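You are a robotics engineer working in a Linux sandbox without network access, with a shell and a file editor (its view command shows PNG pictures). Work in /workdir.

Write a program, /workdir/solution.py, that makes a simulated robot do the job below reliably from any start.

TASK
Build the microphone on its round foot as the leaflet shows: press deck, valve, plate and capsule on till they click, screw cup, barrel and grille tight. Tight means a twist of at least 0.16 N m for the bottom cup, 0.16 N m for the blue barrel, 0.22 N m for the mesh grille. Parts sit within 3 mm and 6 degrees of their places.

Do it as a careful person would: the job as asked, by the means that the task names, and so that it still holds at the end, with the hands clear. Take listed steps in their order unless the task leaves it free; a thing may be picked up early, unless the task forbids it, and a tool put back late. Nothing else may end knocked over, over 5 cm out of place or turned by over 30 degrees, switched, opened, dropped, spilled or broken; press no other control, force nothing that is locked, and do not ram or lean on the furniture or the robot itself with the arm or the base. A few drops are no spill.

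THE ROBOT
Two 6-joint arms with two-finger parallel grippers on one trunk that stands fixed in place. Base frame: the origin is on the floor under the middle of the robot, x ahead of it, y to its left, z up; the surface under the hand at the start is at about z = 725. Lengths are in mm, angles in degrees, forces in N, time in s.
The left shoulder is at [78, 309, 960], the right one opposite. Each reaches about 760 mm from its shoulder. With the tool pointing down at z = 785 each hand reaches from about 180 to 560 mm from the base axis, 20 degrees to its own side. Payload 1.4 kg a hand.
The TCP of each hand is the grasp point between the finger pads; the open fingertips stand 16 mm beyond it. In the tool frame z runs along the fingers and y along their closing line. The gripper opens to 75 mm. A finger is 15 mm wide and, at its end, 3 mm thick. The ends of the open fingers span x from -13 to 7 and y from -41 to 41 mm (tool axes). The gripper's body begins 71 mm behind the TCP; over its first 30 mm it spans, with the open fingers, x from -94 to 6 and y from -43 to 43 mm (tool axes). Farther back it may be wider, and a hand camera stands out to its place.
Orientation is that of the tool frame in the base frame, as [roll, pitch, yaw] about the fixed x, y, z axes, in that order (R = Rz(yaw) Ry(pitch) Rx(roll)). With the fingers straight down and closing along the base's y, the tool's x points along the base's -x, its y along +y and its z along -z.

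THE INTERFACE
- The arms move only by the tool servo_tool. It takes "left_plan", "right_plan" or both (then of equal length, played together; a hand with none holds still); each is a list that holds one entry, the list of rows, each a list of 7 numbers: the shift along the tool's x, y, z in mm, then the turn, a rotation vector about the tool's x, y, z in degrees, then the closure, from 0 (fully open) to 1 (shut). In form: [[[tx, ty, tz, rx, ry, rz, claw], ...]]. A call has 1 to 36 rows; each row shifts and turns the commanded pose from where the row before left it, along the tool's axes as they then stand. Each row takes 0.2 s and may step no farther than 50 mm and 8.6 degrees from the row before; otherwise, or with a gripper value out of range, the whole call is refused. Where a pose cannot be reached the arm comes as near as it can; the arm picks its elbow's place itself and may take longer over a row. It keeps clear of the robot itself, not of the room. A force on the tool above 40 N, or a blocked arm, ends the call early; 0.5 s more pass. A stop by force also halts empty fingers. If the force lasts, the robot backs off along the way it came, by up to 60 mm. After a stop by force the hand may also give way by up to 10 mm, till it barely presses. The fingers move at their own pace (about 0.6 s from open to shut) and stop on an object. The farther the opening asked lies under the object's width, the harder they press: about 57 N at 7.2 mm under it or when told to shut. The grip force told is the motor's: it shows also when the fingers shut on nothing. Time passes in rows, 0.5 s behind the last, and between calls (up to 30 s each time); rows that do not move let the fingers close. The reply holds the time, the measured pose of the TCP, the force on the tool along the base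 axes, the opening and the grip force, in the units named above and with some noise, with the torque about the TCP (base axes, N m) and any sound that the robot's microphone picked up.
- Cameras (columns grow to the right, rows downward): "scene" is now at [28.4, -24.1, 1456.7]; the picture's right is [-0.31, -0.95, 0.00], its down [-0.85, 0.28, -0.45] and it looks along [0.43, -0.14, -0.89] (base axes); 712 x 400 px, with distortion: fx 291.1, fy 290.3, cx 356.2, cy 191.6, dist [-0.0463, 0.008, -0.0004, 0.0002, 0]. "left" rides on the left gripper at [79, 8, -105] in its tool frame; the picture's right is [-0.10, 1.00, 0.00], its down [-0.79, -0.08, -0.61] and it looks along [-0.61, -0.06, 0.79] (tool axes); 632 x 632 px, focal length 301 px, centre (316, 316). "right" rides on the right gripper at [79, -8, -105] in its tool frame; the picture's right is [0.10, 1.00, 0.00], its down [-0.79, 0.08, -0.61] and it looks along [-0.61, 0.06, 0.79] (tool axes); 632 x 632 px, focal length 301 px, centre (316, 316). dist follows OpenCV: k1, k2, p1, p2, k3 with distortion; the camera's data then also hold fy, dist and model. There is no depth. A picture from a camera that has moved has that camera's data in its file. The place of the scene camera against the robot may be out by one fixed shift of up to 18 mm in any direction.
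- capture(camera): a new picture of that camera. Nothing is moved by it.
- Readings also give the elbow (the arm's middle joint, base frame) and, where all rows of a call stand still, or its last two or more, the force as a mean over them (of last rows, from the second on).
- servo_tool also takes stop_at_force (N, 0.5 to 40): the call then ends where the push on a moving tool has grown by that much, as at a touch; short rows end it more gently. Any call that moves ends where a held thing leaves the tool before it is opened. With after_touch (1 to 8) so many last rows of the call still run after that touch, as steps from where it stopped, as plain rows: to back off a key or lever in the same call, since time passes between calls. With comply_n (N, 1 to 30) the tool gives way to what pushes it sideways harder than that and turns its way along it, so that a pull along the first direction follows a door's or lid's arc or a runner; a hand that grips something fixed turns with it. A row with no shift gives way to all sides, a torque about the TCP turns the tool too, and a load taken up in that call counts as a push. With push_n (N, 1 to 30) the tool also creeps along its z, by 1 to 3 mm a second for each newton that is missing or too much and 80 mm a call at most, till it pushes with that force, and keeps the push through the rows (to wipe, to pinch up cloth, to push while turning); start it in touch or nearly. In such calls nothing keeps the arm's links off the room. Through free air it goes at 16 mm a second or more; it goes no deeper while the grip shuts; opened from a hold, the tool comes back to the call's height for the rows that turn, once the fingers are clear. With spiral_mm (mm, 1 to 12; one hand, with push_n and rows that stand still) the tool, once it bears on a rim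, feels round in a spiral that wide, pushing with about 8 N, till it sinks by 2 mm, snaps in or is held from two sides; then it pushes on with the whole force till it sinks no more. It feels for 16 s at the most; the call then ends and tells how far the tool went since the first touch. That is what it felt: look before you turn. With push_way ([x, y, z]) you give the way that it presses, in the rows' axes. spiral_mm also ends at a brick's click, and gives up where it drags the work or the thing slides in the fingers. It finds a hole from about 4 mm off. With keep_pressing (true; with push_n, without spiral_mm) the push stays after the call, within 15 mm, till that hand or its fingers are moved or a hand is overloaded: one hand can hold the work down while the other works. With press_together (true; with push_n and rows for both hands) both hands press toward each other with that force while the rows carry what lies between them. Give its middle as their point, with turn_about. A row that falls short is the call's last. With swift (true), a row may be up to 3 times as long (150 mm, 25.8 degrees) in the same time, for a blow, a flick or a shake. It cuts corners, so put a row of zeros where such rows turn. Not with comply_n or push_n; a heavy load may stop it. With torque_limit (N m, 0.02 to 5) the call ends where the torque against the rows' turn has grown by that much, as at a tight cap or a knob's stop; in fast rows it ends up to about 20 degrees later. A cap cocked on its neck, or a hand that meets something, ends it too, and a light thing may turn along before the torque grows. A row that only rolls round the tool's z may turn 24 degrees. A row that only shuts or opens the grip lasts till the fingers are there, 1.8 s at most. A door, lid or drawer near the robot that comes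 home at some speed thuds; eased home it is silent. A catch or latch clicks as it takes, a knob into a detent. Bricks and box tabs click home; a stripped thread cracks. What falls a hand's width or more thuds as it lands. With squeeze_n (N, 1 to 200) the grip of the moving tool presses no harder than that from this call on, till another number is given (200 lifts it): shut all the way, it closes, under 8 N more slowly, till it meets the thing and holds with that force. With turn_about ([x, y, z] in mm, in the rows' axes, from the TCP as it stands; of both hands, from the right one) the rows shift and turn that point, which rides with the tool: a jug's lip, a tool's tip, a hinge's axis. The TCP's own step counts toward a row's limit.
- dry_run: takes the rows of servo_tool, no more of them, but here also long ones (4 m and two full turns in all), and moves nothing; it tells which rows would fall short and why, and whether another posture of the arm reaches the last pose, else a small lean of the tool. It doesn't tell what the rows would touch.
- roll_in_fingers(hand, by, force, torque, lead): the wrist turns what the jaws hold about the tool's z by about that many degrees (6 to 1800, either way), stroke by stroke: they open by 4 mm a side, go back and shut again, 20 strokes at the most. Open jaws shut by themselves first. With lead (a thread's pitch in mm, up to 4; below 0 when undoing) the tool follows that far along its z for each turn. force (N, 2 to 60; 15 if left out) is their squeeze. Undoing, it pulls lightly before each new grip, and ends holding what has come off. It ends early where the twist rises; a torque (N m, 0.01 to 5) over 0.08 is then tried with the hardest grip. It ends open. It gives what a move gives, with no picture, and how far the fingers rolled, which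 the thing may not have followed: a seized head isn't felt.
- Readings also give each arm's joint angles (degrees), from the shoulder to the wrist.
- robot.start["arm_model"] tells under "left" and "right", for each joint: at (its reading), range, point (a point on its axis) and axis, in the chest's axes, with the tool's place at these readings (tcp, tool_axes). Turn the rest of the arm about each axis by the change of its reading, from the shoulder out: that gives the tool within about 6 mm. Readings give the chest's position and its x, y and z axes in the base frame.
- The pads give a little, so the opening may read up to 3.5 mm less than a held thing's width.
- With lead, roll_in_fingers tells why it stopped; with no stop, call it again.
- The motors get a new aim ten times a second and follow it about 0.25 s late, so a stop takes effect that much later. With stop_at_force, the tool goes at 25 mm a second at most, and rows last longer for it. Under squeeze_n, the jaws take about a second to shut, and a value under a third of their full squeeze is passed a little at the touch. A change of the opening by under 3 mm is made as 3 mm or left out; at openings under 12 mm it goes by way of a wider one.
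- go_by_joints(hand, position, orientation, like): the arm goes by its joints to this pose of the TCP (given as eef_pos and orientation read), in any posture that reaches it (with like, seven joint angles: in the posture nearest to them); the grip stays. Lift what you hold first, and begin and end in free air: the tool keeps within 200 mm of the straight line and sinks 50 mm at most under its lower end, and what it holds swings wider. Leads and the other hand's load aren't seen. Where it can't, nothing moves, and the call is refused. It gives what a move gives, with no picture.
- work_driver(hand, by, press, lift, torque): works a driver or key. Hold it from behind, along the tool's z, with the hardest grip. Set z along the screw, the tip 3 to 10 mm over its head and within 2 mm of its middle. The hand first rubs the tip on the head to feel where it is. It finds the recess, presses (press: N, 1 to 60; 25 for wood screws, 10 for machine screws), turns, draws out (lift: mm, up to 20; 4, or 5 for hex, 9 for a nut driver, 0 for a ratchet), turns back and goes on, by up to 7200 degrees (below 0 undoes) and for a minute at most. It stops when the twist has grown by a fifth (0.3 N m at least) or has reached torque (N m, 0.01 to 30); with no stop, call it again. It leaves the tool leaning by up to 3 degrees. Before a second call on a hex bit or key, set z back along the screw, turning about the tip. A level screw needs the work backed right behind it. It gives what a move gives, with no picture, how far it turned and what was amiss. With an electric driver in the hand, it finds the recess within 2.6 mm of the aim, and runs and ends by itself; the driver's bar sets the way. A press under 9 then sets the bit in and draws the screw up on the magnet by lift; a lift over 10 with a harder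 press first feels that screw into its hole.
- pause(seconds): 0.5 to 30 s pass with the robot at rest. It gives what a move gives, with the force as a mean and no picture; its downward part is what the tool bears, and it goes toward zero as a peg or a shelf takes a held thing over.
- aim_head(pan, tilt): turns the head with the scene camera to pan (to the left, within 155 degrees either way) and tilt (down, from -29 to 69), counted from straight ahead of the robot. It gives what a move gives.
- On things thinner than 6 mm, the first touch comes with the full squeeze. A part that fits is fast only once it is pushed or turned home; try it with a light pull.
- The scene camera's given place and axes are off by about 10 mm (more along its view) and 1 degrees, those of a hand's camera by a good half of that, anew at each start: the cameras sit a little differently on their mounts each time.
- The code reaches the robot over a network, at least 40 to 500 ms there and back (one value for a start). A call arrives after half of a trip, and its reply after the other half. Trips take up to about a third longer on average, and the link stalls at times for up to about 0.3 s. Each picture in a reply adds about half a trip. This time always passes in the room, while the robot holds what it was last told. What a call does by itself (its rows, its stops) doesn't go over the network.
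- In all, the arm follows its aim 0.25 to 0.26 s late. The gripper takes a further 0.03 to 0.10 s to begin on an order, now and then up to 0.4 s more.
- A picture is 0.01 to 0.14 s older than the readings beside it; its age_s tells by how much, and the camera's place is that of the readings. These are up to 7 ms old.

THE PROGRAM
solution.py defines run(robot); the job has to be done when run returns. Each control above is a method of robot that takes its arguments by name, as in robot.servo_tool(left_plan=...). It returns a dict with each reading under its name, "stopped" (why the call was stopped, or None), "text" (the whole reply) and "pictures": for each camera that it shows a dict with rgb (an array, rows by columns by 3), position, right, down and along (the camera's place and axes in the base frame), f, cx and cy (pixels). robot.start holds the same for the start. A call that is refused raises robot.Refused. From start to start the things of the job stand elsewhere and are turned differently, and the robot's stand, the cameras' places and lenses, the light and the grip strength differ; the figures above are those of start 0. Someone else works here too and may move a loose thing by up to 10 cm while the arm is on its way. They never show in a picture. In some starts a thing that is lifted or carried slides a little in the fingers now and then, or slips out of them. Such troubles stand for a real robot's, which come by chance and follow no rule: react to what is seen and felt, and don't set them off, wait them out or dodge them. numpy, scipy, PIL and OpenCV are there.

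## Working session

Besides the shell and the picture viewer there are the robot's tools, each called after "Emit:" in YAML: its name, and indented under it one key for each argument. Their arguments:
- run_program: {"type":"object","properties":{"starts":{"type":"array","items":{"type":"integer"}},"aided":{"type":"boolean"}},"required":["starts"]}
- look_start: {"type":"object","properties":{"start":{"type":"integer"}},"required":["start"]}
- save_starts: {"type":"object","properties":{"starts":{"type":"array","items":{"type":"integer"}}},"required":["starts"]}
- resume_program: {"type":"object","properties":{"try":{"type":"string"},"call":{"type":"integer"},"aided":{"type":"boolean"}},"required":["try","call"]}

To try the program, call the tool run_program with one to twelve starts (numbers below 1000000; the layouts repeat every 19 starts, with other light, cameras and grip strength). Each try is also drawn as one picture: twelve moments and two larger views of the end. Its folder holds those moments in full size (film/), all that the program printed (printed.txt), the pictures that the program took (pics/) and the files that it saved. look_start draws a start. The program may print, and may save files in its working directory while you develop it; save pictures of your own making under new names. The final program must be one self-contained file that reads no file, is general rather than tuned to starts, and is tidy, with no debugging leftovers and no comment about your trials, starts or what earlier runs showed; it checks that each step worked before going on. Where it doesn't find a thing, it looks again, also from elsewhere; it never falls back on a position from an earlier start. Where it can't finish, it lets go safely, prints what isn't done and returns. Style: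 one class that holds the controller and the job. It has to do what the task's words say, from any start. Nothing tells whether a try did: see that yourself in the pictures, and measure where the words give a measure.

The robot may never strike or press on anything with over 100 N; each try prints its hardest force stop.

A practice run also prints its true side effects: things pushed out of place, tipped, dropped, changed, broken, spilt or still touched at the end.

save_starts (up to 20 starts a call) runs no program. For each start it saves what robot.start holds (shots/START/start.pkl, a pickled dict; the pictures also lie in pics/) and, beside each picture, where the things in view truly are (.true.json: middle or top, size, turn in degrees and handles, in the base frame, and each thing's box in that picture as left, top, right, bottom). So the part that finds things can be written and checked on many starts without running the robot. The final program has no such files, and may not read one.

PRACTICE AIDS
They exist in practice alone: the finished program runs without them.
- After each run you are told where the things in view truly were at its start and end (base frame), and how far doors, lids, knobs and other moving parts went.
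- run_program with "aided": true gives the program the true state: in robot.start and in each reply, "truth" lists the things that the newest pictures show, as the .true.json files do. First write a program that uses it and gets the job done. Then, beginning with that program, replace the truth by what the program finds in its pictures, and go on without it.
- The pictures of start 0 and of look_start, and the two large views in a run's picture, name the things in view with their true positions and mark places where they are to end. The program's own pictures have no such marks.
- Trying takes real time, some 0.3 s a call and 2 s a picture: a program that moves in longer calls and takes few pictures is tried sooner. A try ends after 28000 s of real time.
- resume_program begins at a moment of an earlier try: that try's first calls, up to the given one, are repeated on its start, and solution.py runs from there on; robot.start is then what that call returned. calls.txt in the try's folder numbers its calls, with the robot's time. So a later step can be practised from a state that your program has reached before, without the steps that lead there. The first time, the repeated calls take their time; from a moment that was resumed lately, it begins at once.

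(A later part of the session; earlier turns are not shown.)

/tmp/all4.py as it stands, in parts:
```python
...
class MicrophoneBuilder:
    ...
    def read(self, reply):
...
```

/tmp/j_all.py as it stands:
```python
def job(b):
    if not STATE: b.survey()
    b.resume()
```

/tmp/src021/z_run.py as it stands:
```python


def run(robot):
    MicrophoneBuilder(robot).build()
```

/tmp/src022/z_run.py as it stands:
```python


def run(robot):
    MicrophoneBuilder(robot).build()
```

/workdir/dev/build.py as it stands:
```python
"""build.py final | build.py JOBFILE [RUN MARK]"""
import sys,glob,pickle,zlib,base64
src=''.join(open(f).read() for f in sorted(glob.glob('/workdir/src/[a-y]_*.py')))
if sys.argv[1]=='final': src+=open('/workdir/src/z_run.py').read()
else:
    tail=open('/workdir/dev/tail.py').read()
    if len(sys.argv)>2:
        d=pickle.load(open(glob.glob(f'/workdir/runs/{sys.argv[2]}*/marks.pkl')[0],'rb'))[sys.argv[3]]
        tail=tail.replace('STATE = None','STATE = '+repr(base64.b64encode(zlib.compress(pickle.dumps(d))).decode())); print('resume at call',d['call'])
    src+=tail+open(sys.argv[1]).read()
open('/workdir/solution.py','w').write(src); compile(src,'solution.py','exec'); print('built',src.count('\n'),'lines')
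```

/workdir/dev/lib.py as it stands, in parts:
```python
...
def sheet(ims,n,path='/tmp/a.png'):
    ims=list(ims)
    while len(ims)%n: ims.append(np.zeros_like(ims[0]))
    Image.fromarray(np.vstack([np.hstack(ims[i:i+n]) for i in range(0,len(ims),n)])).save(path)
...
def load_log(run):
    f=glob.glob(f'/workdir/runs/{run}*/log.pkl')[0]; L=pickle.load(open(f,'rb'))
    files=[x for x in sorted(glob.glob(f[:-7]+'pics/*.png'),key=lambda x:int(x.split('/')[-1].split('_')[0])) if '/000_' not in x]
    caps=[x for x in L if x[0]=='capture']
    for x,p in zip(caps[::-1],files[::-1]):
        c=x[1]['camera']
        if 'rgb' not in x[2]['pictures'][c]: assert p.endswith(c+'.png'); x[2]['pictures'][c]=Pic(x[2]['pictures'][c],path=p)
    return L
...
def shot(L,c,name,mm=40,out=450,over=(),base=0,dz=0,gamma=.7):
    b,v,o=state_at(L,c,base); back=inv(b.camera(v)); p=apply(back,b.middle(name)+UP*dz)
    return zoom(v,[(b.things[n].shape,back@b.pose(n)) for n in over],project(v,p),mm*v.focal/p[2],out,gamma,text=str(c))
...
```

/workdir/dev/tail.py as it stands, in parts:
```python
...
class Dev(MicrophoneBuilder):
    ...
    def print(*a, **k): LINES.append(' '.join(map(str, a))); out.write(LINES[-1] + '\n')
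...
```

```bash
cd /workdir; python dev/build.py /tmp/j_all.py
```

```text
built 2253 lines
```

Emit:
run_program:
  starts: [88,89,90,91,92,93,94,95]
  aided: true

```text
start 88: the program ran to its end; ended at 2059 s after 1079 calls; force stops 0; side effects: none; picture: runs/023_start88/film.png
truly, at the start (base frame, mm): round microphone foot middle [611.0, 7.0, 761.0], turned 70.0 degrees; copper transformer middle [628.0, 131.0, 748.0], turned -49.0 degrees; green circuit card middle [461.0, 198.0, 767.0], turned -90.0 degrees; red trim ring middle [607.0, -290.0, 741.0], turned -108.0 degrees; yellow windscreen middle [460.0, -335.0, 764.0], turned -90.0 degrees; bottom cup middle [460.0, 125.0, 751.0], turned -90.0 degrees; valve deck middle [550.0, 208.0, 752.0], turned -114.0 degrees; slim glass valve middle [455.0, 58.0, 761.0], turned -90.0 degrees; blue barrel middle [364.0, 221.0, 748.0], turned 105.0 degrees; capsule plate middle [485.0, -164.0, 748.0], turned -178.0 degrees; gold capsule middle [414.0, 31.0, 740.0], turned -93.0 degrees; mesh grille middle [331.0, -186.0, 749.0], turned -108.0 degrees; red synth plug middle [450.0, -426.0, 744.0], turned 0.0 degrees; red synth plug middle [487.0, -426.0, 744.0], turned 0.0 degrees; teal t-shirt middle [553.0, 465.0, 760.0], its own corners (two of the hem, then the upper outer ends) [[473.0, 471.0, 727.0], [552.0, 491.0, 726.0], [571.0, 367.0, 726.0], [493.0, 538.0, 728.0]], the middle of its top edge [646.0, 413.0, 727.0], 18% lying open; microphone parts board middle [570.0, -30.0, 737.0], turned -90.0 degrees
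truly, at the end (base frame, mm): round microphone foot middle [301.0, -26.0, 749.0], turned 16.0 degrees; red trim ring middle [301.0, -26.0, 878.0], turned -67.0 degrees; yellow windscreen middle [301.0, -27.0, 931.0], turned -31.0 degrees; bottom cup middle [301.0, -26.0, 779.0], turned -116.0 degrees; blue barrel middle [301.0, -26.0, 837.0], turned 102.0 degrees; mesh grille middle [301.0, -26.0, 915.0], turned 151.0 degrees; red synth plug middle [450.0, -426.0, 744.0], turned 0.0 degrees; red synth plug middle [487.0, -426.0, 744.0], turned 0.0 degrees; blue synth plug middle [524.0, -426.0, 744.0], turned 0.0 degrees; red synth lead middle [469.0, -550.0, 740.0]; teal t-shirt middle [553.0, 465.0, 760.0], its own corners (two of the hem, then the upper outer ends) [[473.0, 471.0, 727.0], [552.0, 491.0, 726.0], [571.0, 367.0, 726.0], [493.0, 538.0, 728.0]], the middle of its top edge [646.0, 413.0, 727.0], 18% lying open; blue synth plug middle [561.0, -426.0, 744.0], turned 0.0 degrees; blue synth lead middle [543.0, -550.0, 740.0]; green synth plug middle [598.0, -426.0, 744.0], turned 0.0 degrees; wide lead board middle [580.0, -513.0, 731.0], turned 0.0 degrees; green synth plug middle [635.0, -426.0, 744.0], turned 0.0 degrees
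TROUBLE 666 RuntimeError("the plate doesn't go in") enter:1715 < enter:2185 < mount:1
TROUBLE 959 RuntimeError('the grille has slipped out of the fingers') lose:1522 < min
> built 2058.9
> last mark ['windscreen_done'] 2058.9 MB 541 cpu 336

start 89: the program ran to its end; ended at 588 s after 349 calls; force stops 0; side effects: none; picture: runs/023_start89/film.png
truly, at the start (base frame, mm): round microphone foot middle [579.0, 31.0, 761.0], turned 153.0 degrees; copper transformer middle [520.0, 205.0, 748.0], turned -59.0 degrees; green circuit card middle [409.0, 205.0, 767.0], turned -90.0 degrees; red trim ring middle [564.0, -217.0, 741.0], turned 91.0 degrees; yellow windscreen middle [325.0, -334.0, 752.0], turned 135.0 degrees; bottom cup middle [408.0, 132.0, 751.0], turned -90.0 degrees; valve deck middle [483.0, 146.0, 752.0], turned -90.0 degrees; slim glass valve middle [565.0, 174.0, 746.0], turned -25.0 degrees; blue barrel middle [311.0, 221.0, 748.0], turned 16.0 degrees; capsule plate middle [447.0, -48.0, 748.0], turned -148.0 degrees; gold capsule middle [515.0, -132.0, 745.0], turned -30.0 degrees; mesh grille middle [321.0, -214.0, 749.0], turned 95.0 degrees; microphone parts board middle [516.0, -24.0, 737.0], turned -90.0 degrees; teal t-shirt middle [503.0, 465.0, 760.0], its own corners (two of the hem, then the upper outer ends) [[423.0, 471.0, 727.0], [502.0, 491.0, 726.0], [521.0, 367.0, 726.0], [443.0, 538.0, 728.0]], the middle of its top edge [596.0, 413.0, 727.0], 18% lying open; red synth plug middle [400.0, -426.0, 744.0], turned 0.0 degrees; red synth plug middle [437.0, -426.0, 744.0], turned 0.0 degrees
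truly, at the end (base frame, mm): round microphone foot middle [285.0, -22.0, 749.0], turned 94.0 degrees; green circuit card middle [327.0, 93.0, 729.0], turned -33.0 degrees; red trim ring middle [564.0, -217.0, 741.0], turned 91.0 degrees; yellow windscreen middle [325.0, -334.0, 752.0], turned 135.0 degrees; bottom cup middle [285.0, -22.0, 779.0], turned -118.0 degrees; valve deck middle [285.0, -22.0, 808.0], turned -131.0 degrees; slim glass valve middle [281.0, -19.0, 831.0], turned 73.0 degrees; blue barrel middle [311.0, 221.0, 748.0], turned 16.0 degrees; capsule plate middle [447.0, -49.0, 748.0], turned -148.0 degrees; gold capsule middle [515.0, -132.0, 745.0], turned -30.0 degrees; mesh grille middle [321.0, -214.0, 749.0], turned 95.0 degrees; red synth plug middle [400.0, -426.0, 744.0], turned 0.0 degrees; microphone parts board middle [516.0, -24.0, 737.0], turned -90.0 degrees; red synth plug middle [437.0, -426.0, 744.0], turned 0.0 degrees; blue synth plug middle [474.0, -426.0, 744.0], turned 0.0 degrees; blue synth plug middle [511.0, -426.0, 744.0], turned 0.0 degrees
TROUBLE 305 RuntimeError('the card lies where no hand can take it') lose:1522 < make_
TROUBLE 313 RuntimeError('the card lies where no hand can take it') lose:1522 < make_
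TROUBLE 349 RuntimeError('the card lies where no hand can take it') lose:1522 < make_
CRASH recover:2207 < persist:2044 < resume:2214 < job:2253 < run:2244 KeyError('too many troubles')
> last mark ['trouble349'] 588.1 MB 541 cpu 128

start 90: the program ran to its end; ended at 1773 s after 958 calls; force stops 1, the hardest at 40 N; side effects: none; picture: runs/023_start90/film.png
truly, at the start (base frame, mm): round microphone foot middle [526.0, -74.0, 761.0], turned 18.0 degrees; copper transformer middle [581.0, 185.0, 748.0], turned 120.0 degrees; green circuit card middle [411.0, 198.0, 767.0], turned -90.0 degrees; red trim ring middle [520.0, -276.0, 741.0], turned -51.0 degrees; yellow windscreen middle [333.0, -204.0, 752.0], turned 27.0 degrees; bottom cup middle [453.0, 201.0, 751.0], turned 6.0 degrees; valve deck middle [470.0, 115.0, 752.0], turned -7.0 degrees; slim glass valve middle [540.0, 78.0, 746.0], turned 52.0 degrees; blue barrel middle [306.0, 180.0, 748.0], turned 123.0 degrees; capsule plate middle [342.0, -81.0, 736.0], turned 166.0 degrees; gold capsule middle [397.0, -13.0, 745.0], turned -176.0 degrees; mesh grille middle [332.0, -340.0, 748.0], turned -27.0 degrees; red synth plug middle [400.0, -426.0, 744.0], turned 0.0 degrees; red synth plug middle [437.0, -426.0, 744.0], turned 0.0 degrees; teal t-shirt middle [503.0, 465.0, 760.0], its own corners (two of the hem, then the upper outer ends) [[423.0, 471.0, 727.0], [502.0, 491.0, 726.0], [521.0, 367.0, 726.0], [443.0, 538.0, 728.0]], the middle of its top edge [596.0, 413.0, 727.0], 18% lying open; blue synth plug middle [474.0, -426.0, 744.0], turned 0.0 degrees
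truly, at the end (base frame, mm): round microphone foot middle [267.0, -24.0, 749.0], turned 68.0 degrees; red trim ring middle [267.0, -25.0, 878.0], turned 7.0 degrees; yellow windscreen middle [266.0, -25.0, 931.0], turned 67.0 degrees; bottom cup middle [267.0, -24.0, 779.0], turned -42.0 degrees; blue barrel middle [267.0, -24.0, 837.0], turned 1.0 degrees; mesh grille middle [267.0, -24.0, 915.0], turned 132.0 degrees; red synth plug middle [400.0, -426.0, 744.0], turned 0.0 degrees; red synth plug middle [437.0, -426.0, 744.0], turned 0.0 degrees; blue synth plug middle [474.0, -426.0, 744.0], turned 0.0 degrees; teal t-shirt middle [503.0, 465.0, 760.0], its own corners (two of the hem, then the upper outer ends) [[423.0, 471.0, 727.0], [502.0, 491.0, 726.0], [521.0, 367.0, 726.0], [443.0, 538.0, 728.0]], the middle of its top edge [596.0, 413.0, 727.0], 18% lying open; red synth lead middle [419.0, -550.0, 740.0]; blue synth plug middle [511.0, -426.0, 744.0], turned 0.0 degrees; green synth plug middle [548.0, -426.0, 744.0], turned 0.0 degrees; blue synth lead middle [493.0, -550.0, 740.0]; wide lead board middle [530.0, -513.0, 731.0], turned 0.0 degrees; green synth plug middle [585.0, -426.0, 744.0], turned 0.0 degrees
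TROUBLE 336 RuntimeError("the valve isn't between the fingers") lose:1522 < pinch:154
TROUBLE 765 RuntimeError("the grille doesn't lie right in the fingers") bring:1686 < 
> built 1772.8
> last mark ['windscreen_done'] 1772.8 MB 541 cpu 285

start 91: the program ran to its end; ended at 710 s after 422 calls; force stops 0; side effects: none; picture: runs/023_start91/film.png
truly, at the start (base frame, mm): round microphone foot middle [530.0, -46.0, 761.0], turned -106.0 degrees; copper transformer middle [480.0, 210.0, 748.0], turned -90.0 degrees; green circuit card middle [411.0, 198.0, 767.0], turned -90.0 degrees; red trim ring middle [549.0, -240.0, 741.0], turned -73.0 degrees; yellow windscreen middle [352.0, -308.0, 760.0], turned -71.0 degrees; bottom cup middle [461.0, 158.0, 751.0], turned -95.0 degrees; valve deck middle [472.0, 75.0, 752.0], turned -12.0 degrees; slim glass valve middle [558.0, 81.0, 746.0], turned 70.0 degrees; blue barrel middle [302.0, 232.0, 749.0], turned -137.0 degrees; capsule plate middle [413.0, -164.0, 749.0], turned 101.0 degrees; gold capsule middle [381.0, -40.0, 744.0], turned -50.0 degrees; mesh grille middle [330.0, -216.0, 748.0], turned 178.0 degrees; red synth plug middle [400.0, -426.0, 744.0], turned 0.0 degrees; red synth plug middle [437.0, -426.0, 744.0], turned 0.0 degrees; blue synth plug middle [474.0, -426.0, 744.0], turned 0.0 degrees; blue synth plug middle [511.0, -426.0, 744.0], turned 0.0 degrees
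truly, at the end (base frame, mm): round microphone foot middle [277.0, -39.0, 749.0], turned -67.0 degrees; green circuit card middle [354.0, -127.0, 737.0], turned 30.0 degrees; red trim ring middle [549.0, -240.0, 741.0], turned -73.0 degrees; yellow windscreen middle [352.0, -308.0, 760.0], turned -71.0 degrees; bottom cup middle [277.0, -39.0, 779.0], turned -87.0 degrees; valve deck middle [277.0, -39.0, 808.0], turned -51.0 degrees; slim glass valve middle [272.0, -43.0, 831.0], turned 56.0 degrees; blue barrel middle [302.0, 232.0, 749.0], turned -137.0 degrees; capsule plate middle [413.0, -164.0, 749.0], turned 101.0 degrees; gold capsule middle [295.0, 92.0, 733.0], turned 30.0 degrees; mesh grille middle [330.0, -216.0, 748.0], turned 178.0 degrees; red synth plug middle [400.0, -426.0, 744.0], turned 0.0 degrees; red synth plug middle [437.0, -426.0, 744.0], turned 0.0 degrees; blue synth plug middle [474.0, -426.0, 744.0], turned 0.0 degrees; blue synth plug middle [511.0, -426.0, 744.0], turned 0.0 degrees; microphone parts board middle [520.0, -30.0, 737.0], turned -90.0 degrees
TROUBLE 388 RuntimeError("the card isn't home") confirm:1853 < confirm:2198 < mount:1
TROUBLE 404 RuntimeError("the card isn't between the fingers") lose:1522 < pinch:1544
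TROUBLE 422 RuntimeError('the card lies where no hand can take it') lose:1522 < make_
CRASH recover:2207 < persist:2044 < resume:2214 < job:2253 < run:2244 KeyError('too many troubles')
> last mark ['trouble422'] 709.9 MB 543 cpu 157

start 92: the program ran to its end; ended at 1591 s after 915 calls; force stops 0; side effects: none; picture: runs/023_start92/film.png
truly, at the start (base frame, mm): round microphone foot middle [558.0, -59.0, 761.0], turned 142.0 degrees; copper transformer middle [633.0, 133.0, 748.0], turned -33.0 degrees; green circuit card middle [461.0, 198.0, 767.0], turned -90.0 degrees; red trim ring middle [570.0, -232.0, 741.0], turned 112.0 degrees; yellow windscreen middle [390.0, -237.0, 758.0], turned -31.0 degrees; bottom cup middle [475.0, 148.0, 751.0], turned 2.0 degrees; valve deck middle [570.0, 208.0, 752.0], turned 171.0 degrees; slim glass valve middle [575.0, 80.0, 746.0], turned 149.0 degrees; blue barrel middle [358.0, 274.0, 748.0], turned 158.0 degrees; capsule plate middle [389.0, -84.0, 736.0], turned -22.0 degrees; gold capsule middle [428.0, -8.0, 745.0], turned -165.0 degrees; mesh grille middle [363.0, -354.0, 748.0], turned 108.0 degrees; teal t-shirt middle [553.0, 465.0, 760.0], its own corners (two of the hem, then the upper outer ends) [[473.0, 471.0, 727.0], [552.0, 491.0, 726.0], [571.0, 367.0, 726.0], [493.0, 538.0, 728.0]], the middle of its top edge [646.0, 413.0, 727.0], 18% lying open; microphone parts board middle [570.0, -30.0, 737.0], turned -90.0 degrees; red synth plug middle [450.0, -426.0, 744.0], turned 0.0 degrees; red synth plug middle [487.0, -426.0, 744.0], turned 0.0 degrees
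truly, at the end (base frame, mm): round microphone foot middle [275.0, -25.0, 749.0], turned 174.0 degrees; red trim ring middle [274.0, -25.0, 878.0], turned 96.0 degrees; yellow windscreen middle [274.0, -26.0, 931.0], turned 23.0 degrees; bottom cup middle [275.0, -25.0, 779.0], turned -27.0 degrees; blue barrel middle [275.0, -25.0, 837.0], turned 80.0 degrees; mesh grille middle [275.0, -25.0, 915.0], turned 54.0 degrees; red synth plug middle [450.0, -426.0, 744.0], turned 0.0 degrees; red synth plug middle [487.0, -426.0, 744.0], turned 0.0 degrees; blue synth plug middle [524.0, -426.0, 744.0], turned 0.0 degrees; red synth lead middle [469.0, -550.0, 740.0]; teal t-shirt middle [553.0, 465.0, 760.0], its own corners (two of the hem, then the upper outer ends) [[473.0, 471.0, 727.0], [552.0, 491.0, 726.0], [571.0, 367.0, 726.0], [493.0, 538.0, 728.0]], the middle of its top edge [646.0, 413.0, 727.0], 18% lying open; blue synth plug middle [561.0, -426.0, 744.0], turned 0.0 degrees; green synth plug middle [598.0, -426.0, 744.0], turned 0.0 degrees; blue synth lead middle [543.0, -550.0, 740.0]; wide lead board middle [580.0, -513.0, 731.0], turned 0.0 degrees; green synth plug middle [635.0, -426.0, 744.0], turned 0.0 degrees
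> built 1591.0
> last mark ['windscreen_done'] 1591.0 MB 541 cpu 267

start 93: the program ran to its end; ended at 892 s after 470 calls; force stops 0; side effects: none; picture: runs/023_start93/film.png
truly, at the start (base frame, mm): round microphone foot middle [572.0, -3.0, 761.0], turned -144.0 degrees; copper transformer middle [534.0, 199.0, 748.0], turned 33.0 degrees; green circuit card middle [411.0, 198.0, 767.0], turned -90.0 degrees; red trim ring middle [570.0, -237.0, 741.0], turned -83.0 degrees; yellow windscreen middle [347.0, -331.0, 759.0], turned -23.0 degrees; bottom cup middle [410.0, 125.0, 751.0], turned -90.0 degrees; valve deck middle [512.0, 121.0, 752.0], turned 89.0 degrees; slim glass valve middle [399.0, 89.0, 746.0], turned 95.0 degrees; blue barrel middle [381.0, 282.0, 760.0], turned 70.0 degrees; capsule plate middle [325.0, 27.0, 736.0], turned -132.0 degrees; gold capsule middle [447.0, -178.0, 745.0], turned 26.0 degrees; mesh grille middle [323.0, -235.0, 748.0], turned -43.0 degrees; microphone parts board middle [520.0, -30.0, 737.0], turned -90.0 degrees; red synth plug middle [400.0, -426.0, 744.0], turned 0.0 degrees; teal t-shirt middle [503.0, 465.0, 760.0], its own corners (two of the hem, then the upper outer ends) [[423.0, 471.0, 727.0], [502.0, 491.0, 726.0], [521.0, 367.0, 726.0], [443.0, 538.0, 728.0]], the middle of its top edge [596.0, 413.0, 727.0], 18% lying open; red synth plug middle [437.0, -426.0, 744.0], turned 0.0 degrees
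truly, at the end (base frame, mm): round microphone foot middle [286.0, -15.0, 749.0], turned -100.0 degrees; green circuit card middle [276.0, -16.0, 839.0], turned -83.0 degrees; red trim ring middle [570.0, -237.0, 741.0], turned -83.0 degrees; yellow windscreen middle [347.0, -331.0, 759.0], turned -23.0 degrees; bottom cup middle [286.0, -15.0, 779.0], turned -51.0 degrees; valve deck middle [286.0, -15.0, 808.0], turned 97.0 degrees; slim glass valve middle [293.0, -15.0, 831.0], turned 23.0 degrees; blue barrel middle [307.0, 152.0, 749.0], turned 66.0 degrees; capsule plate middle [261.0, 347.0, 736.0], turned 4.0 degrees; gold capsule middle [447.0, -178.0, 745.0], turned 26.0 degrees; mesh grille middle [323.0, -235.0, 748.0], turned -43.0 degrees; microphone parts board middle [520.0, -30.0, 737.0], turned -90.0 degrees; red synth plug middle [400.0, -426.0, 744.0], turned 0.0 degrees; red synth plug middle [437.0, -426.0, 744.0], turned 0.0 degrees; blue synth plug middle [474.0, -426.0, 744.0], turned 0.0 degrees; blue synth plug middle [511.0, -426.0, 744.0], turned 0.0 degrees
TROUBLE 421 RuntimeError('the left hand finds no clear way') route:1187 < travel:1271
TROUBLE 446 RuntimeError('the left hand finds no clear way') route:1187 < travel:1271
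TROUBLE 470 RuntimeError('the barrel has slipped out of the fingers') lose:1522 < min
CRASH recover:2207 < persist:2044 < resume:2214 < job:2253 < run:2244 KeyError('too many troubles')
> last mark ['trouble470'] 891.9 MB 541 cpu 174

start 94: the program ran to its end; ended at 1678 s after 962 calls; force stops 0; side effects: none; picture: runs/023_start94/film.png
truly, at the start (base frame, mm): round microphone foot middle [581.0, -109.0, 761.0], turned 156.0 degrees; copper transformer middle [520.0, 139.0, 748.0], turned -11.0 degrees; green circuit card middle [461.0, 148.0, 767.0], turned -90.0 degrees; red trim ring middle [569.0, -282.0, 741.0], turned 83.0 degrees; yellow windscreen middle [379.0, -383.0, 752.0], turned -20.0 degrees; bottom cup middle [460.0, 75.0, 751.0], turned -90.0 degrees; valve deck middle [554.0, 69.0, 752.0], turned 13.0 degrees; slim glass valve middle [515.0, 0.0, 746.0], turned 106.0 degrees; blue barrel middle [435.0, 247.0, 760.0], turned -6.0 degrees; capsule plate middle [375.0, -69.0, 736.0], turned -43.0 degrees; gold capsule middle [382.0, -169.0, 733.0], turned 28.0 degrees; mesh grille middle [418.0, -295.0, 760.0], turned 124.0 degrees; teal t-shirt middle [553.0, 415.0, 760.0], its own corners (two of the hem, then the upper outer ends) [[473.0, 421.0, 727.0], [552.0, 441.0, 726.0], [571.0, 317.0, 726.0], [493.0, 488.0, 728.0]], the middle of its top edge [646.0, 363.0, 727.0], 18% lying open; microphone parts board middle [570.0, -80.0, 737.0], turned -90.0 degrees; red synth plug middle [450.0, -476.0, 744.0], turned 0.0 degrees; red synth plug middle [487.0, -476.0, 744.0], turned 0.0 degrees
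truly, at the end (base frame, mm): round microphone foot middle [268.0, -9.0, 749.0], turned -153.0 degrees; red trim ring middle [268.0, -10.0, 878.0], turned 138.0 degrees; yellow windscreen middle [269.0, -9.0, 931.0], turned 44.0 degrees; bottom cup middle [268.0, -9.0, 779.0], turned -125.0 degrees; blue barrel middle [268.0, -9.0, 837.0], turned -114.0 degrees; mesh grille middle [268.0, -9.0, 915.0], turned -111.0 degrees; red synth plug middle [450.0, -476.0, 744.0], turned 0.0 degrees; red synth plug middle [487.0, -476.0, 744.0], turned 0.0 degrees; teal t-shirt middle [553.0, 415.0, 760.0], its own corners (two of the hem, then the upper outer ends) [[473.0, 421.0, 727.0], [552.0, 441.0, 726.0], [571.0, 317.0, 726.0], [493.0, 488.0, 728.0]], the middle of its top edge [646.0, 363.0, 727.0], 18% lying open; blue synth plug middle [524.0, -476.0, 744.0], turned 0.0 degrees; blue synth plug middle [561.0, -476.0, 744.0], turned 0.0 degrees; red synth lead middle [469.0, -600.0, 740.0]; green synth plug middle [598.0, -476.0, 744.0], turned 0.0 degrees; blue synth lead middle [543.0, -600.0, 740.0]; wide lead board middle [580.0, -563.0, 731.0], turned 0.0 degrees; green synth plug middle [635.0, -476.0, 744.0], turned 0.0 degrees
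TROUBLE 682 RuntimeError("the ring isn't where it was") lose:1522 < sight:1515 < appr
> built 1677.7
> last mark ['windscreen_done'] 1677.7 MB 543 cpu 286

start 95: the program ran to its end; ended at 1617 s after 828 calls; force stops 0; side effects: none; picture: runs/023_start95/film.png
truly, at the start (base frame, mm): round microphone foot middle [587.0, 15.0, 761.0], turned 109.0 degrees; copper transformer middle [575.0, 206.0, 748.0], turned -156.0 degrees; green circuit card middle [411.0, 198.0, 767.0], turned -90.0 degrees; red trim ring middle [491.0, -331.0, 741.0], turned -9.0 degrees; yellow windscreen middle [317.0, -329.0, 752.0], turned 78.0 degrees; bottom cup middle [456.0, 195.0, 751.0], turned -91.0 degrees; valve deck middle [472.0, 75.0, 752.0], turned -8.0 degrees; slim glass valve middle [533.0, 149.0, 746.0], turned 127.0 degrees; blue barrel middle [306.0, 177.0, 748.0], turned 4.0 degrees; capsule plate middle [478.0, -167.0, 748.0], turned -105.0 degrees; gold capsule middle [323.0, -13.0, 733.0], turned 161.0 degrees; mesh grille middle [379.0, -227.0, 761.0], turned 10.0 degrees; red synth plug middle [400.0, -426.0, 744.0], turned 0.0 degrees; red synth plug middle [437.0, -426.0, 744.0], turned 0.0 degrees; teal t-shirt middle [503.0, 465.0, 760.0], its own corners (two of the hem, then the upper outer ends) [[423.0, 471.0, 727.0], [502.0, 491.0, 726.0], [521.0, 367.0, 726.0], [443.0, 538.0, 728.0]], the middle of its top edge [596.0, 413.0, 727.0], 18% lying open; blue synth plug middle [474.0, -426.0, 744.0], turned 0.0 degrees
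truly, at the end (base frame, mm): round microphone foot middle [282.0, -20.0, 749.0], turned 70.0 degrees; red trim ring middle [282.0, -20.0, 878.0], turned 37.0 degrees; yellow windscreen middle [281.0, -20.0, 931.0], turned 159.0 degrees; bottom cup middle [282.0, -20.0, 779.0], turned -106.0 degrees; blue barrel middle [282.0, -20.0, 837.0], turned -99.0 degrees; mesh grille middle [282.0, -20.0, 915.0], turned -47.0 degrees; red synth plug middle [400.0, -426.0, 744.0], turned 0.0 degrees; red synth plug middle [437.0, -426.0, 744.0], turned 0.0 degrees; blue synth plug middle [474.0, -426.0, 744.0], turned 0.0 degrees; teal t-shirt middle [503.0, 465.0, 760.0], its own corners (two of the hem, then the upper outer ends) [[423.0, 471.0, 727.0], [502.0, 491.0, 726.0], [521.0, 367.0, 726.0], [443.0, 538.0, 728.0]], the middle of its top edge [596.0, 413.0, 727.0], 18% lying open; red synth lead middle [419.0, -550.0, 740.0]; blue synth plug middle [511.0, -426.0, 744.0], turned 0.0 degrees; green synth plug middle [548.0, -426.0, 744.0], turned 0.0 degrees; blue synth lead middle [493.0, -550.0, 740.0]; wide lead board middle [530.0, -513.0, 731.0], turned 0.0 degrees; green synth plug middle [585.0, -426.0, 744.0], turned 0.0 degrees
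> built 1616.8
> last mark ['windscreen_done'] 1616.8 MB 541 cpu 270
```

```bash
cd /workdir; cp -r src /tmp/src023; cat dev/show.sh; W=170 dev/show.sh 023_start89 valve_done | head -60
```

```text
#!/bin/bash
# show.sh RUN FROMMARK [TOMARK] [exclude-regex]
sed -n "/^== $2/,/^== ${3:-NOPE}/p" runs/$1*/full.txt | grep -v "${4:-^   look\|settle\|truth foot}" | sed 's/; the commanded pose is now the measured one//; s/the \(left\|right\) tool went since the first touch/went/; s/stopped in row \([0-9]*\) (\(left\|right\) hand)/row\1/g; s/  */ /g' | cut -c1-${W:-170}
== valve_done call 283 t 480.6
 plan card 1.0s left rank 0 slant 0 steep 0 open 24 cost 18 -> up 340,100
 grip l (0.0, 200) 1.0 51.1 t 502.9
 grip l (17.6,) 18.2 0.0 t 515.2
 reconsider card True was 0.00 rival [0.22 0.64] shift [-11.53 -10.87 -25.03] turn 94
 plan card NONE
 plan card NONE
 plan card NONE
 plan card NONE
 plan card NONE
Trouble: the card lies where no hand can take it.
TROUBLE 305 RuntimeError('the card lies where no hand can take it') lose:1522 < make_room:2008 < fetch:1985 < mount:1863
== trouble305 call 305 t 520.1
 found card27
 plan card NONE
 plan card NONE
 plan card NONE
 plan card NONE
 plan card NONE
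Trouble: the card lies where no hand can take it.
TROUBLE 313 RuntimeError('the card lies where no hand can take it') lose:1522 < make_room:2008 < fetch:1985 < mount:1863
== trouble313 call 313 t 533.2
 found card10! E75
 found card10! E81
 found card15! E32
 found card13! E34 card26
 plan card NONE
 plan card NONE
 plan card NONE
 plan card NONE
 plan card NONE
Trouble: the card lies where no hand can take it.
TROUBLE 349 RuntimeError('the card lies where no hand can take it') lose:1522 < make_room:2008 < fetch:1985 < mount:1863
== trouble349 call 349 t 588.1
CRASH recover:2207 < persist:2044 < resume:2214 < job:2253 < run:2244 KeyError('too many troubles')
> last mark ['trouble349'] 588.1 MB 541 cpu 128
```

```bash
cd /workdir; W=170 dev/show.sh 023_start91 valve_done | head -90
```

```text
== valve_done call 336 t 582.0
 plan card 0.1s left rank 0 slant 8 steep 7 open 24 cost 19 fit
 grip l (0.0, 200) 0.9 56.0 t 597.4
 truth card [411.0, 198.0, 823.0] yaw -90.0 tilt 0 [793.0, 853.0] {} | est [413.14 201.7 824.39] tilt 2.9
== card_held call 345 t 599.4
 watch right True 0.3s dist 331 slope 17 bearing 84 q [ -9.57 10.24 29.96 69.18 57.2 -72.71]
 SLIDE card [-1.91 -0.35 9.42] [ 1. -12.77 0.64]
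 SLIDE card [-0.24 -4.8 2.42] [10.63 3.3 1.83]
 SLIDE card [-4.75 2.41 -3.4 ] [-4.58 1.57 -2.74]
 SLIDE card [ 0.68 -4.17 -6.5 ] [3.97 1.4 3.11]
 rel dipped card [12.04 -3.25 -2.95] tilt [-3.8 0.76] t 626.7 F [0.2 1.1 2.4] [-0.05, -0.04, 0.03] w 0.9
 rel dipped card [1.03 0.08 8.79] tilt [-0.72 -0.09] t 641.2 F [-0.9 1.1 2.2] [0.08, -0.01, 0.0] w 0.9
 rel entered card [0.33 0.85 6.6 ] tilt [-0.07 -0.4 ] t 643.3 F [ 3.2 -5.4 2. ] [0.03, 0.06, -0.04] w 0.9
== card_in call 380 t 643.3
 rel pre-wiggle card [1.54 0.28 6.29] tilt [-0.15 -0.21] t 647.6 F [-0.7 0.1 7.6] [0.0, 0.01, 0.02] w 0.9
 rel wiggled card [1.42 0.55 6.4 ] tilt [-0.14 -0.27] t 651.8 F [-0.3 -0.2 8.4] [0.0, -0.01, 0.01] w 0.9
 grip l (13.6,) 13.9 0.1 t 653.7
 rel left card [0.8 1.41 4.87] tilt [ 1.75 -0.33] t 655.5
 truth card [354.0, -127.0, 737.0] yaw 30.0 tilt 90 [725.0, 749.0] {} | est [281.23 -27.57 844.25] tilt 1.9
== card_left call 388 t 655.5
Trouble: the card isn't home.
TROUBLE 388 RuntimeError("the card isn't home") confirm:1853 < confirm:2198 < mount:1881 < persist:2040
== trouble388 call 388 t 655.5
 grip r (0.0, 200) 0.0 43.1 t 677.9
 grip r (23.6,) 24.0 0.1 t 678.9
Trouble: the card isn't between the fingers.
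TROUBLE 404 RuntimeError("the card isn't between the fingers") lose:1522 < pinch:1544 < retake:1845 < mount:1870
== trouble404 call 404 t 680.9
 watch left True 0.2s dist 282 slope 12 bearing -102 q [-17.17 39.38 3.66 56.58 -42.7 43.04]
 watch right True 0.3s dist 211 slope 4 bearing 111 q [ 10.12 11.94 54.07 -7.49 69.01 -68. ]
 SLIDE foot [-0.39 0.84 -0.7 ] [ 0.27 0.31 -0. ]
 found card15 E175
 plan card NONE
 reconsider card True was 0.34 rival [0.16 0.55] shift [23.53 28.27 1.89] turn 69
 plan card NONE
 plan card NONE
 plan card NONE
 plan card NONE
 plan card NONE
Trouble: the card lies where no hand can take it.
TROUBLE 422 RuntimeError('the card lies where no hand can take it') lose:1522 < make_room:2008 < fetch:1985 < mount:1863
== trouble422 call 422 t 709.9
CRASH recover:2207 < persist:2044 < resume:2214 < job:2253 < run:2244 KeyError('too many troubles')
> last mark ['trouble422'] 709.9 MB 543 cpu 157
```

```bash
cd /workdir; W=200 dev/show.sh 023_start91 card_held card_left "truth foot" | head -70; cat /tmp/p1.py | head -20
```

```text
== card_held call 345 t 599.4
 watch right True 0.3s dist 331 slope 17 bearing 84 q [ -9.57 10.24 29.96 69.18 57.2 -72.71]
 SLIDE card [-1.91 -0.35 9.42] [ 1. -12.77 0.64]
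 look 350 l left 0.74/27/0.0! capsu 0.69/29/0.0! stand 0.73/1/0.4 foot 0.90/2/0.3 cup 0.59/7/0.2 deck 0.56/4/0.1 valve 0.54/7/0.5 card 0.57/6/1.7
 SLIDE card [-0.24 -4.8 2.42] [10.63 3.3 1.83]
 look 351 r right 0.86/1/0.0 grill 0.66/9/1.5 plate 0.74/0/0.1 foot 0.68/1/0.2 cup 0.58/5/0.4 deck 0.46/3/0.1 valve 0.47/5/0.1 card 0.43/103/0.0!
 SLIDE card [-4.75 2.41 -3.4 ] [-4.58 1.57 -2.74]
 look 353 l left 0.69/26/0.0! capsu 0.68/5/1.2 stand 0.76/1/0.1 foot 0.89/1/0.2 cup 0.61/7/0.2 deck 0.58/6/0.1 valve 0.51/5/0.2 card 0.35/17/4.3
 SLIDE card [ 0.68 -4.17 -6.5 ] [3.97 1.4 3.11]
 look 354 r right 0.86/1/0.0 grill 0.61/5/0.2 plate 0.75/1/0.1 foot 0.68/2/0.1 cup 0.56/3/0.1 deck 0.46/3/0.1 valve 0.45/3/0.0 card 0.47/42/0.0!
 settle l 2 calls miss 8.77 -> 0.36 [-0.23 0.19 0.31] t 615.2
 look 358 l left 0.74/30/0.0! capsu 0.67/1/0.4 stand 0.77/0/0.2 foot 0.86/3/0.3 cup 0.57/4/0.2 deck 0.54/4/0.1 valve 0.54/8/0.3 card 0.55/16/6.7
 look 359 r right 0.85/1/0.0 grill 0.61/5/0.2 plate 0.74/1/0.1 foot 0.69/4/0.1 cup 0.57/2/0.1 deck 0.47/4/0.0 valve 0.37/4/0.0 card 0.58/17/1.2
 settle l 5 calls miss 35.55 -> 6.32 [ 5.45 -10.69 12.7 ] t 624.9
 rel dipped card [12.04 -3.25 -2.95] tilt [-3.8 0.76] t 626.7 F [0.2 1.1 2.4] [-0.05, -0.04, 0.03] w 0.9
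 look 367 l left 0.76/28/0.0! capsu 0.69/71/0.0! stand 0.79/4/1.0 foot 0.89/2/0.4 cup 0.60/6/0.2 deck 0.58/8/0.2 valve 0.59/8/0.2 card 0.61/13/0.6
 look 368 r right 0.88/1/0.0 grill 0.61/1/0.1 plate 0.73/0/0.0 foot 0.68/3/0.1 cup 0.56/3/0.1 deck 0.47/1/0.0 valve 0.41/3/0.1 card 0.57/13/0.8
 look 370 l left 0.75/28/0.0! capsu 0.66/2/0.2 stand 0.79/1/0.1 foot 0.89/1/0.1 cup 0.62/5/0.1 deck 0.59/8/0.1 valve 0.58/6/0.0 card 0.54/9/0.3
 look 371 r right 0.87/1/0.0 grill 0.57/7/0.2 plate 0.73/1/0.1 foot 0.69/3/0.1 cup 0.58/3/0.1 deck 0.48/2/0.0 valve 0.41/4/0.1 card 0.54/10/0.4
 settle l 5 calls miss 1.45 -> 0.55 [-1.11 2.07 -8.1 ] t 639.4
 rel dipped card [1.03 0.08 8.79] tilt [-0.72 -0.09] t 641.2 F [-0.9 1.1 2.2] [0.08, -0.01, 0.0] w 0.9
 look 379 l left 0.78/28/0.0! capsu 0.66/2/0.3 stand 0.79/0/0.1 foot 0.88/2/0.2 cup 0.60/5/0.1 deck 0.59/6/0.1 valve 0.59/11/0.2 card 0.52/3/1.6
 look 380 r right 0.85/0/0.0 grill 0.55/1/0.1 plate 0.74/1/0.1 foot 0.69/4/0.1 cup 0.56/1/0.0 deck 0.49/2/0.0 valve 0.40/2/0.0 card 0.56/9/0.6
 rel entered card [0.33 0.85 6.6 ] tilt [-0.07 -0.4 ] t 643.3 F [ 3.2 -5.4 2. ] [0.03, 0.06, -0.04] w 0.9
== card_in call 380 t 643.3
 rel pre-wiggle card [1.54 0.28 6.29] tilt [-0.15 -0.21] t 647.6 F [-0.7 0.1 7.6] [0.0, 0.01, 0.02] w 0.9
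 rel wiggled card [1.42 0.55 6.4 ] tilt [-0.14 -0.27] t 651.8 F [-0.3 -0.2 8.4] [0.0, -0.01, 0.01] w 0.9
 grip l (13.6,) 13.9 0.1 t 653.7
 look 387 l left 0.71/11/0.0 capsu 0.63/8/0.6 stand 0.79/1/0.1 foot 0.88/2/0.3 cup 0.59/7/0.1 deck 0.59/9/0.1 valve 0.57/5/0.1 card 0.39/10/2.5
 look 388 r right 0.89/1/0.0 grill 0.53/2/0.1 plate 0.73/0/0.1 foot 0.69/2/0.1 cup 0.57/3/0.1 deck 0.49/2/0.0 valve 0.46/3/0.0 card 0.17/9/0.0!
 rel left card [0.8 1.41 4.87] tilt [ 1.75 -0.33] t 655.5
 truth card [354.0, -127.0, 737.0] yaw 30.0 tilt 90 [725.0, 749.0] {} | est [281.23 -27.57 844.25] tilt 1.9
== card_left call 388 t 655.5
exec(open('/workdir/dev/lib.py').read())
def from_mark(run,mark):
    st=pickle.load(open(f'/workdir/runs/{run}/marks.pkl','rb'))[mark]
    b=MicrophoneBuilder.__new__(MicrophoneBuilder); b.arms={h:Record(**a) for h,a in st['arms'].items()}
    b.cov=st['cov'].copy(); b.things={n:Record(**t,**vars(model_of(n))) for n,t in st['things'].items()}; vars(b).update(st['rest']); return b,st['truth']
if __name__=='__main__':
  for s in (64,74):
    b,T=from_mark(f'021_start{s}','deck_done')
    P=b.pose('valve'); print(s,'valve',b.middle('valve'),'axis',P[:3,2],T[FULL['valve']]['centre'],T[FULL['valve']]['tilt'],'stand',b.middle('stand'),b.things['stand'].lost)
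    print({n:int(length(b.middle(n)-b.middle('valve'))) for n in b.things})
    pk=b.picks('valve',P); print(len(pk),[(p.hand[0],int(p.kind[1]),p.slant,int(p.cost)) for p in pk[:12]])
    for p in pk[:3]: print(b.seat_strain('valve',p.hand,p.grasp).min())
```

```bash
cd /workdir; cat > /tmp/v1.py <<'EOF'
exec(open('/workdir/dev/lib.py').read())
import sys
run,name,mm=sys.argv[1],sys.argv[2],float(sys.argv[3]); calls=list(map(int,sys.argv[4:]))
L=load_log(run); ims=[]
for c in calls:
    if L[c][0]!='capture': print(c,'no capture'); continue
    ims.append(shot(L,c,name,mm,400,over=(name,)))
sheet(ims,4)
EOF
OMP_NUM_THREADS=1 python /tmp/v1.py 023_start91 card 60 345 350 351 353 354 358 359 367 368 379 380 388
```

```text
(no output)
```

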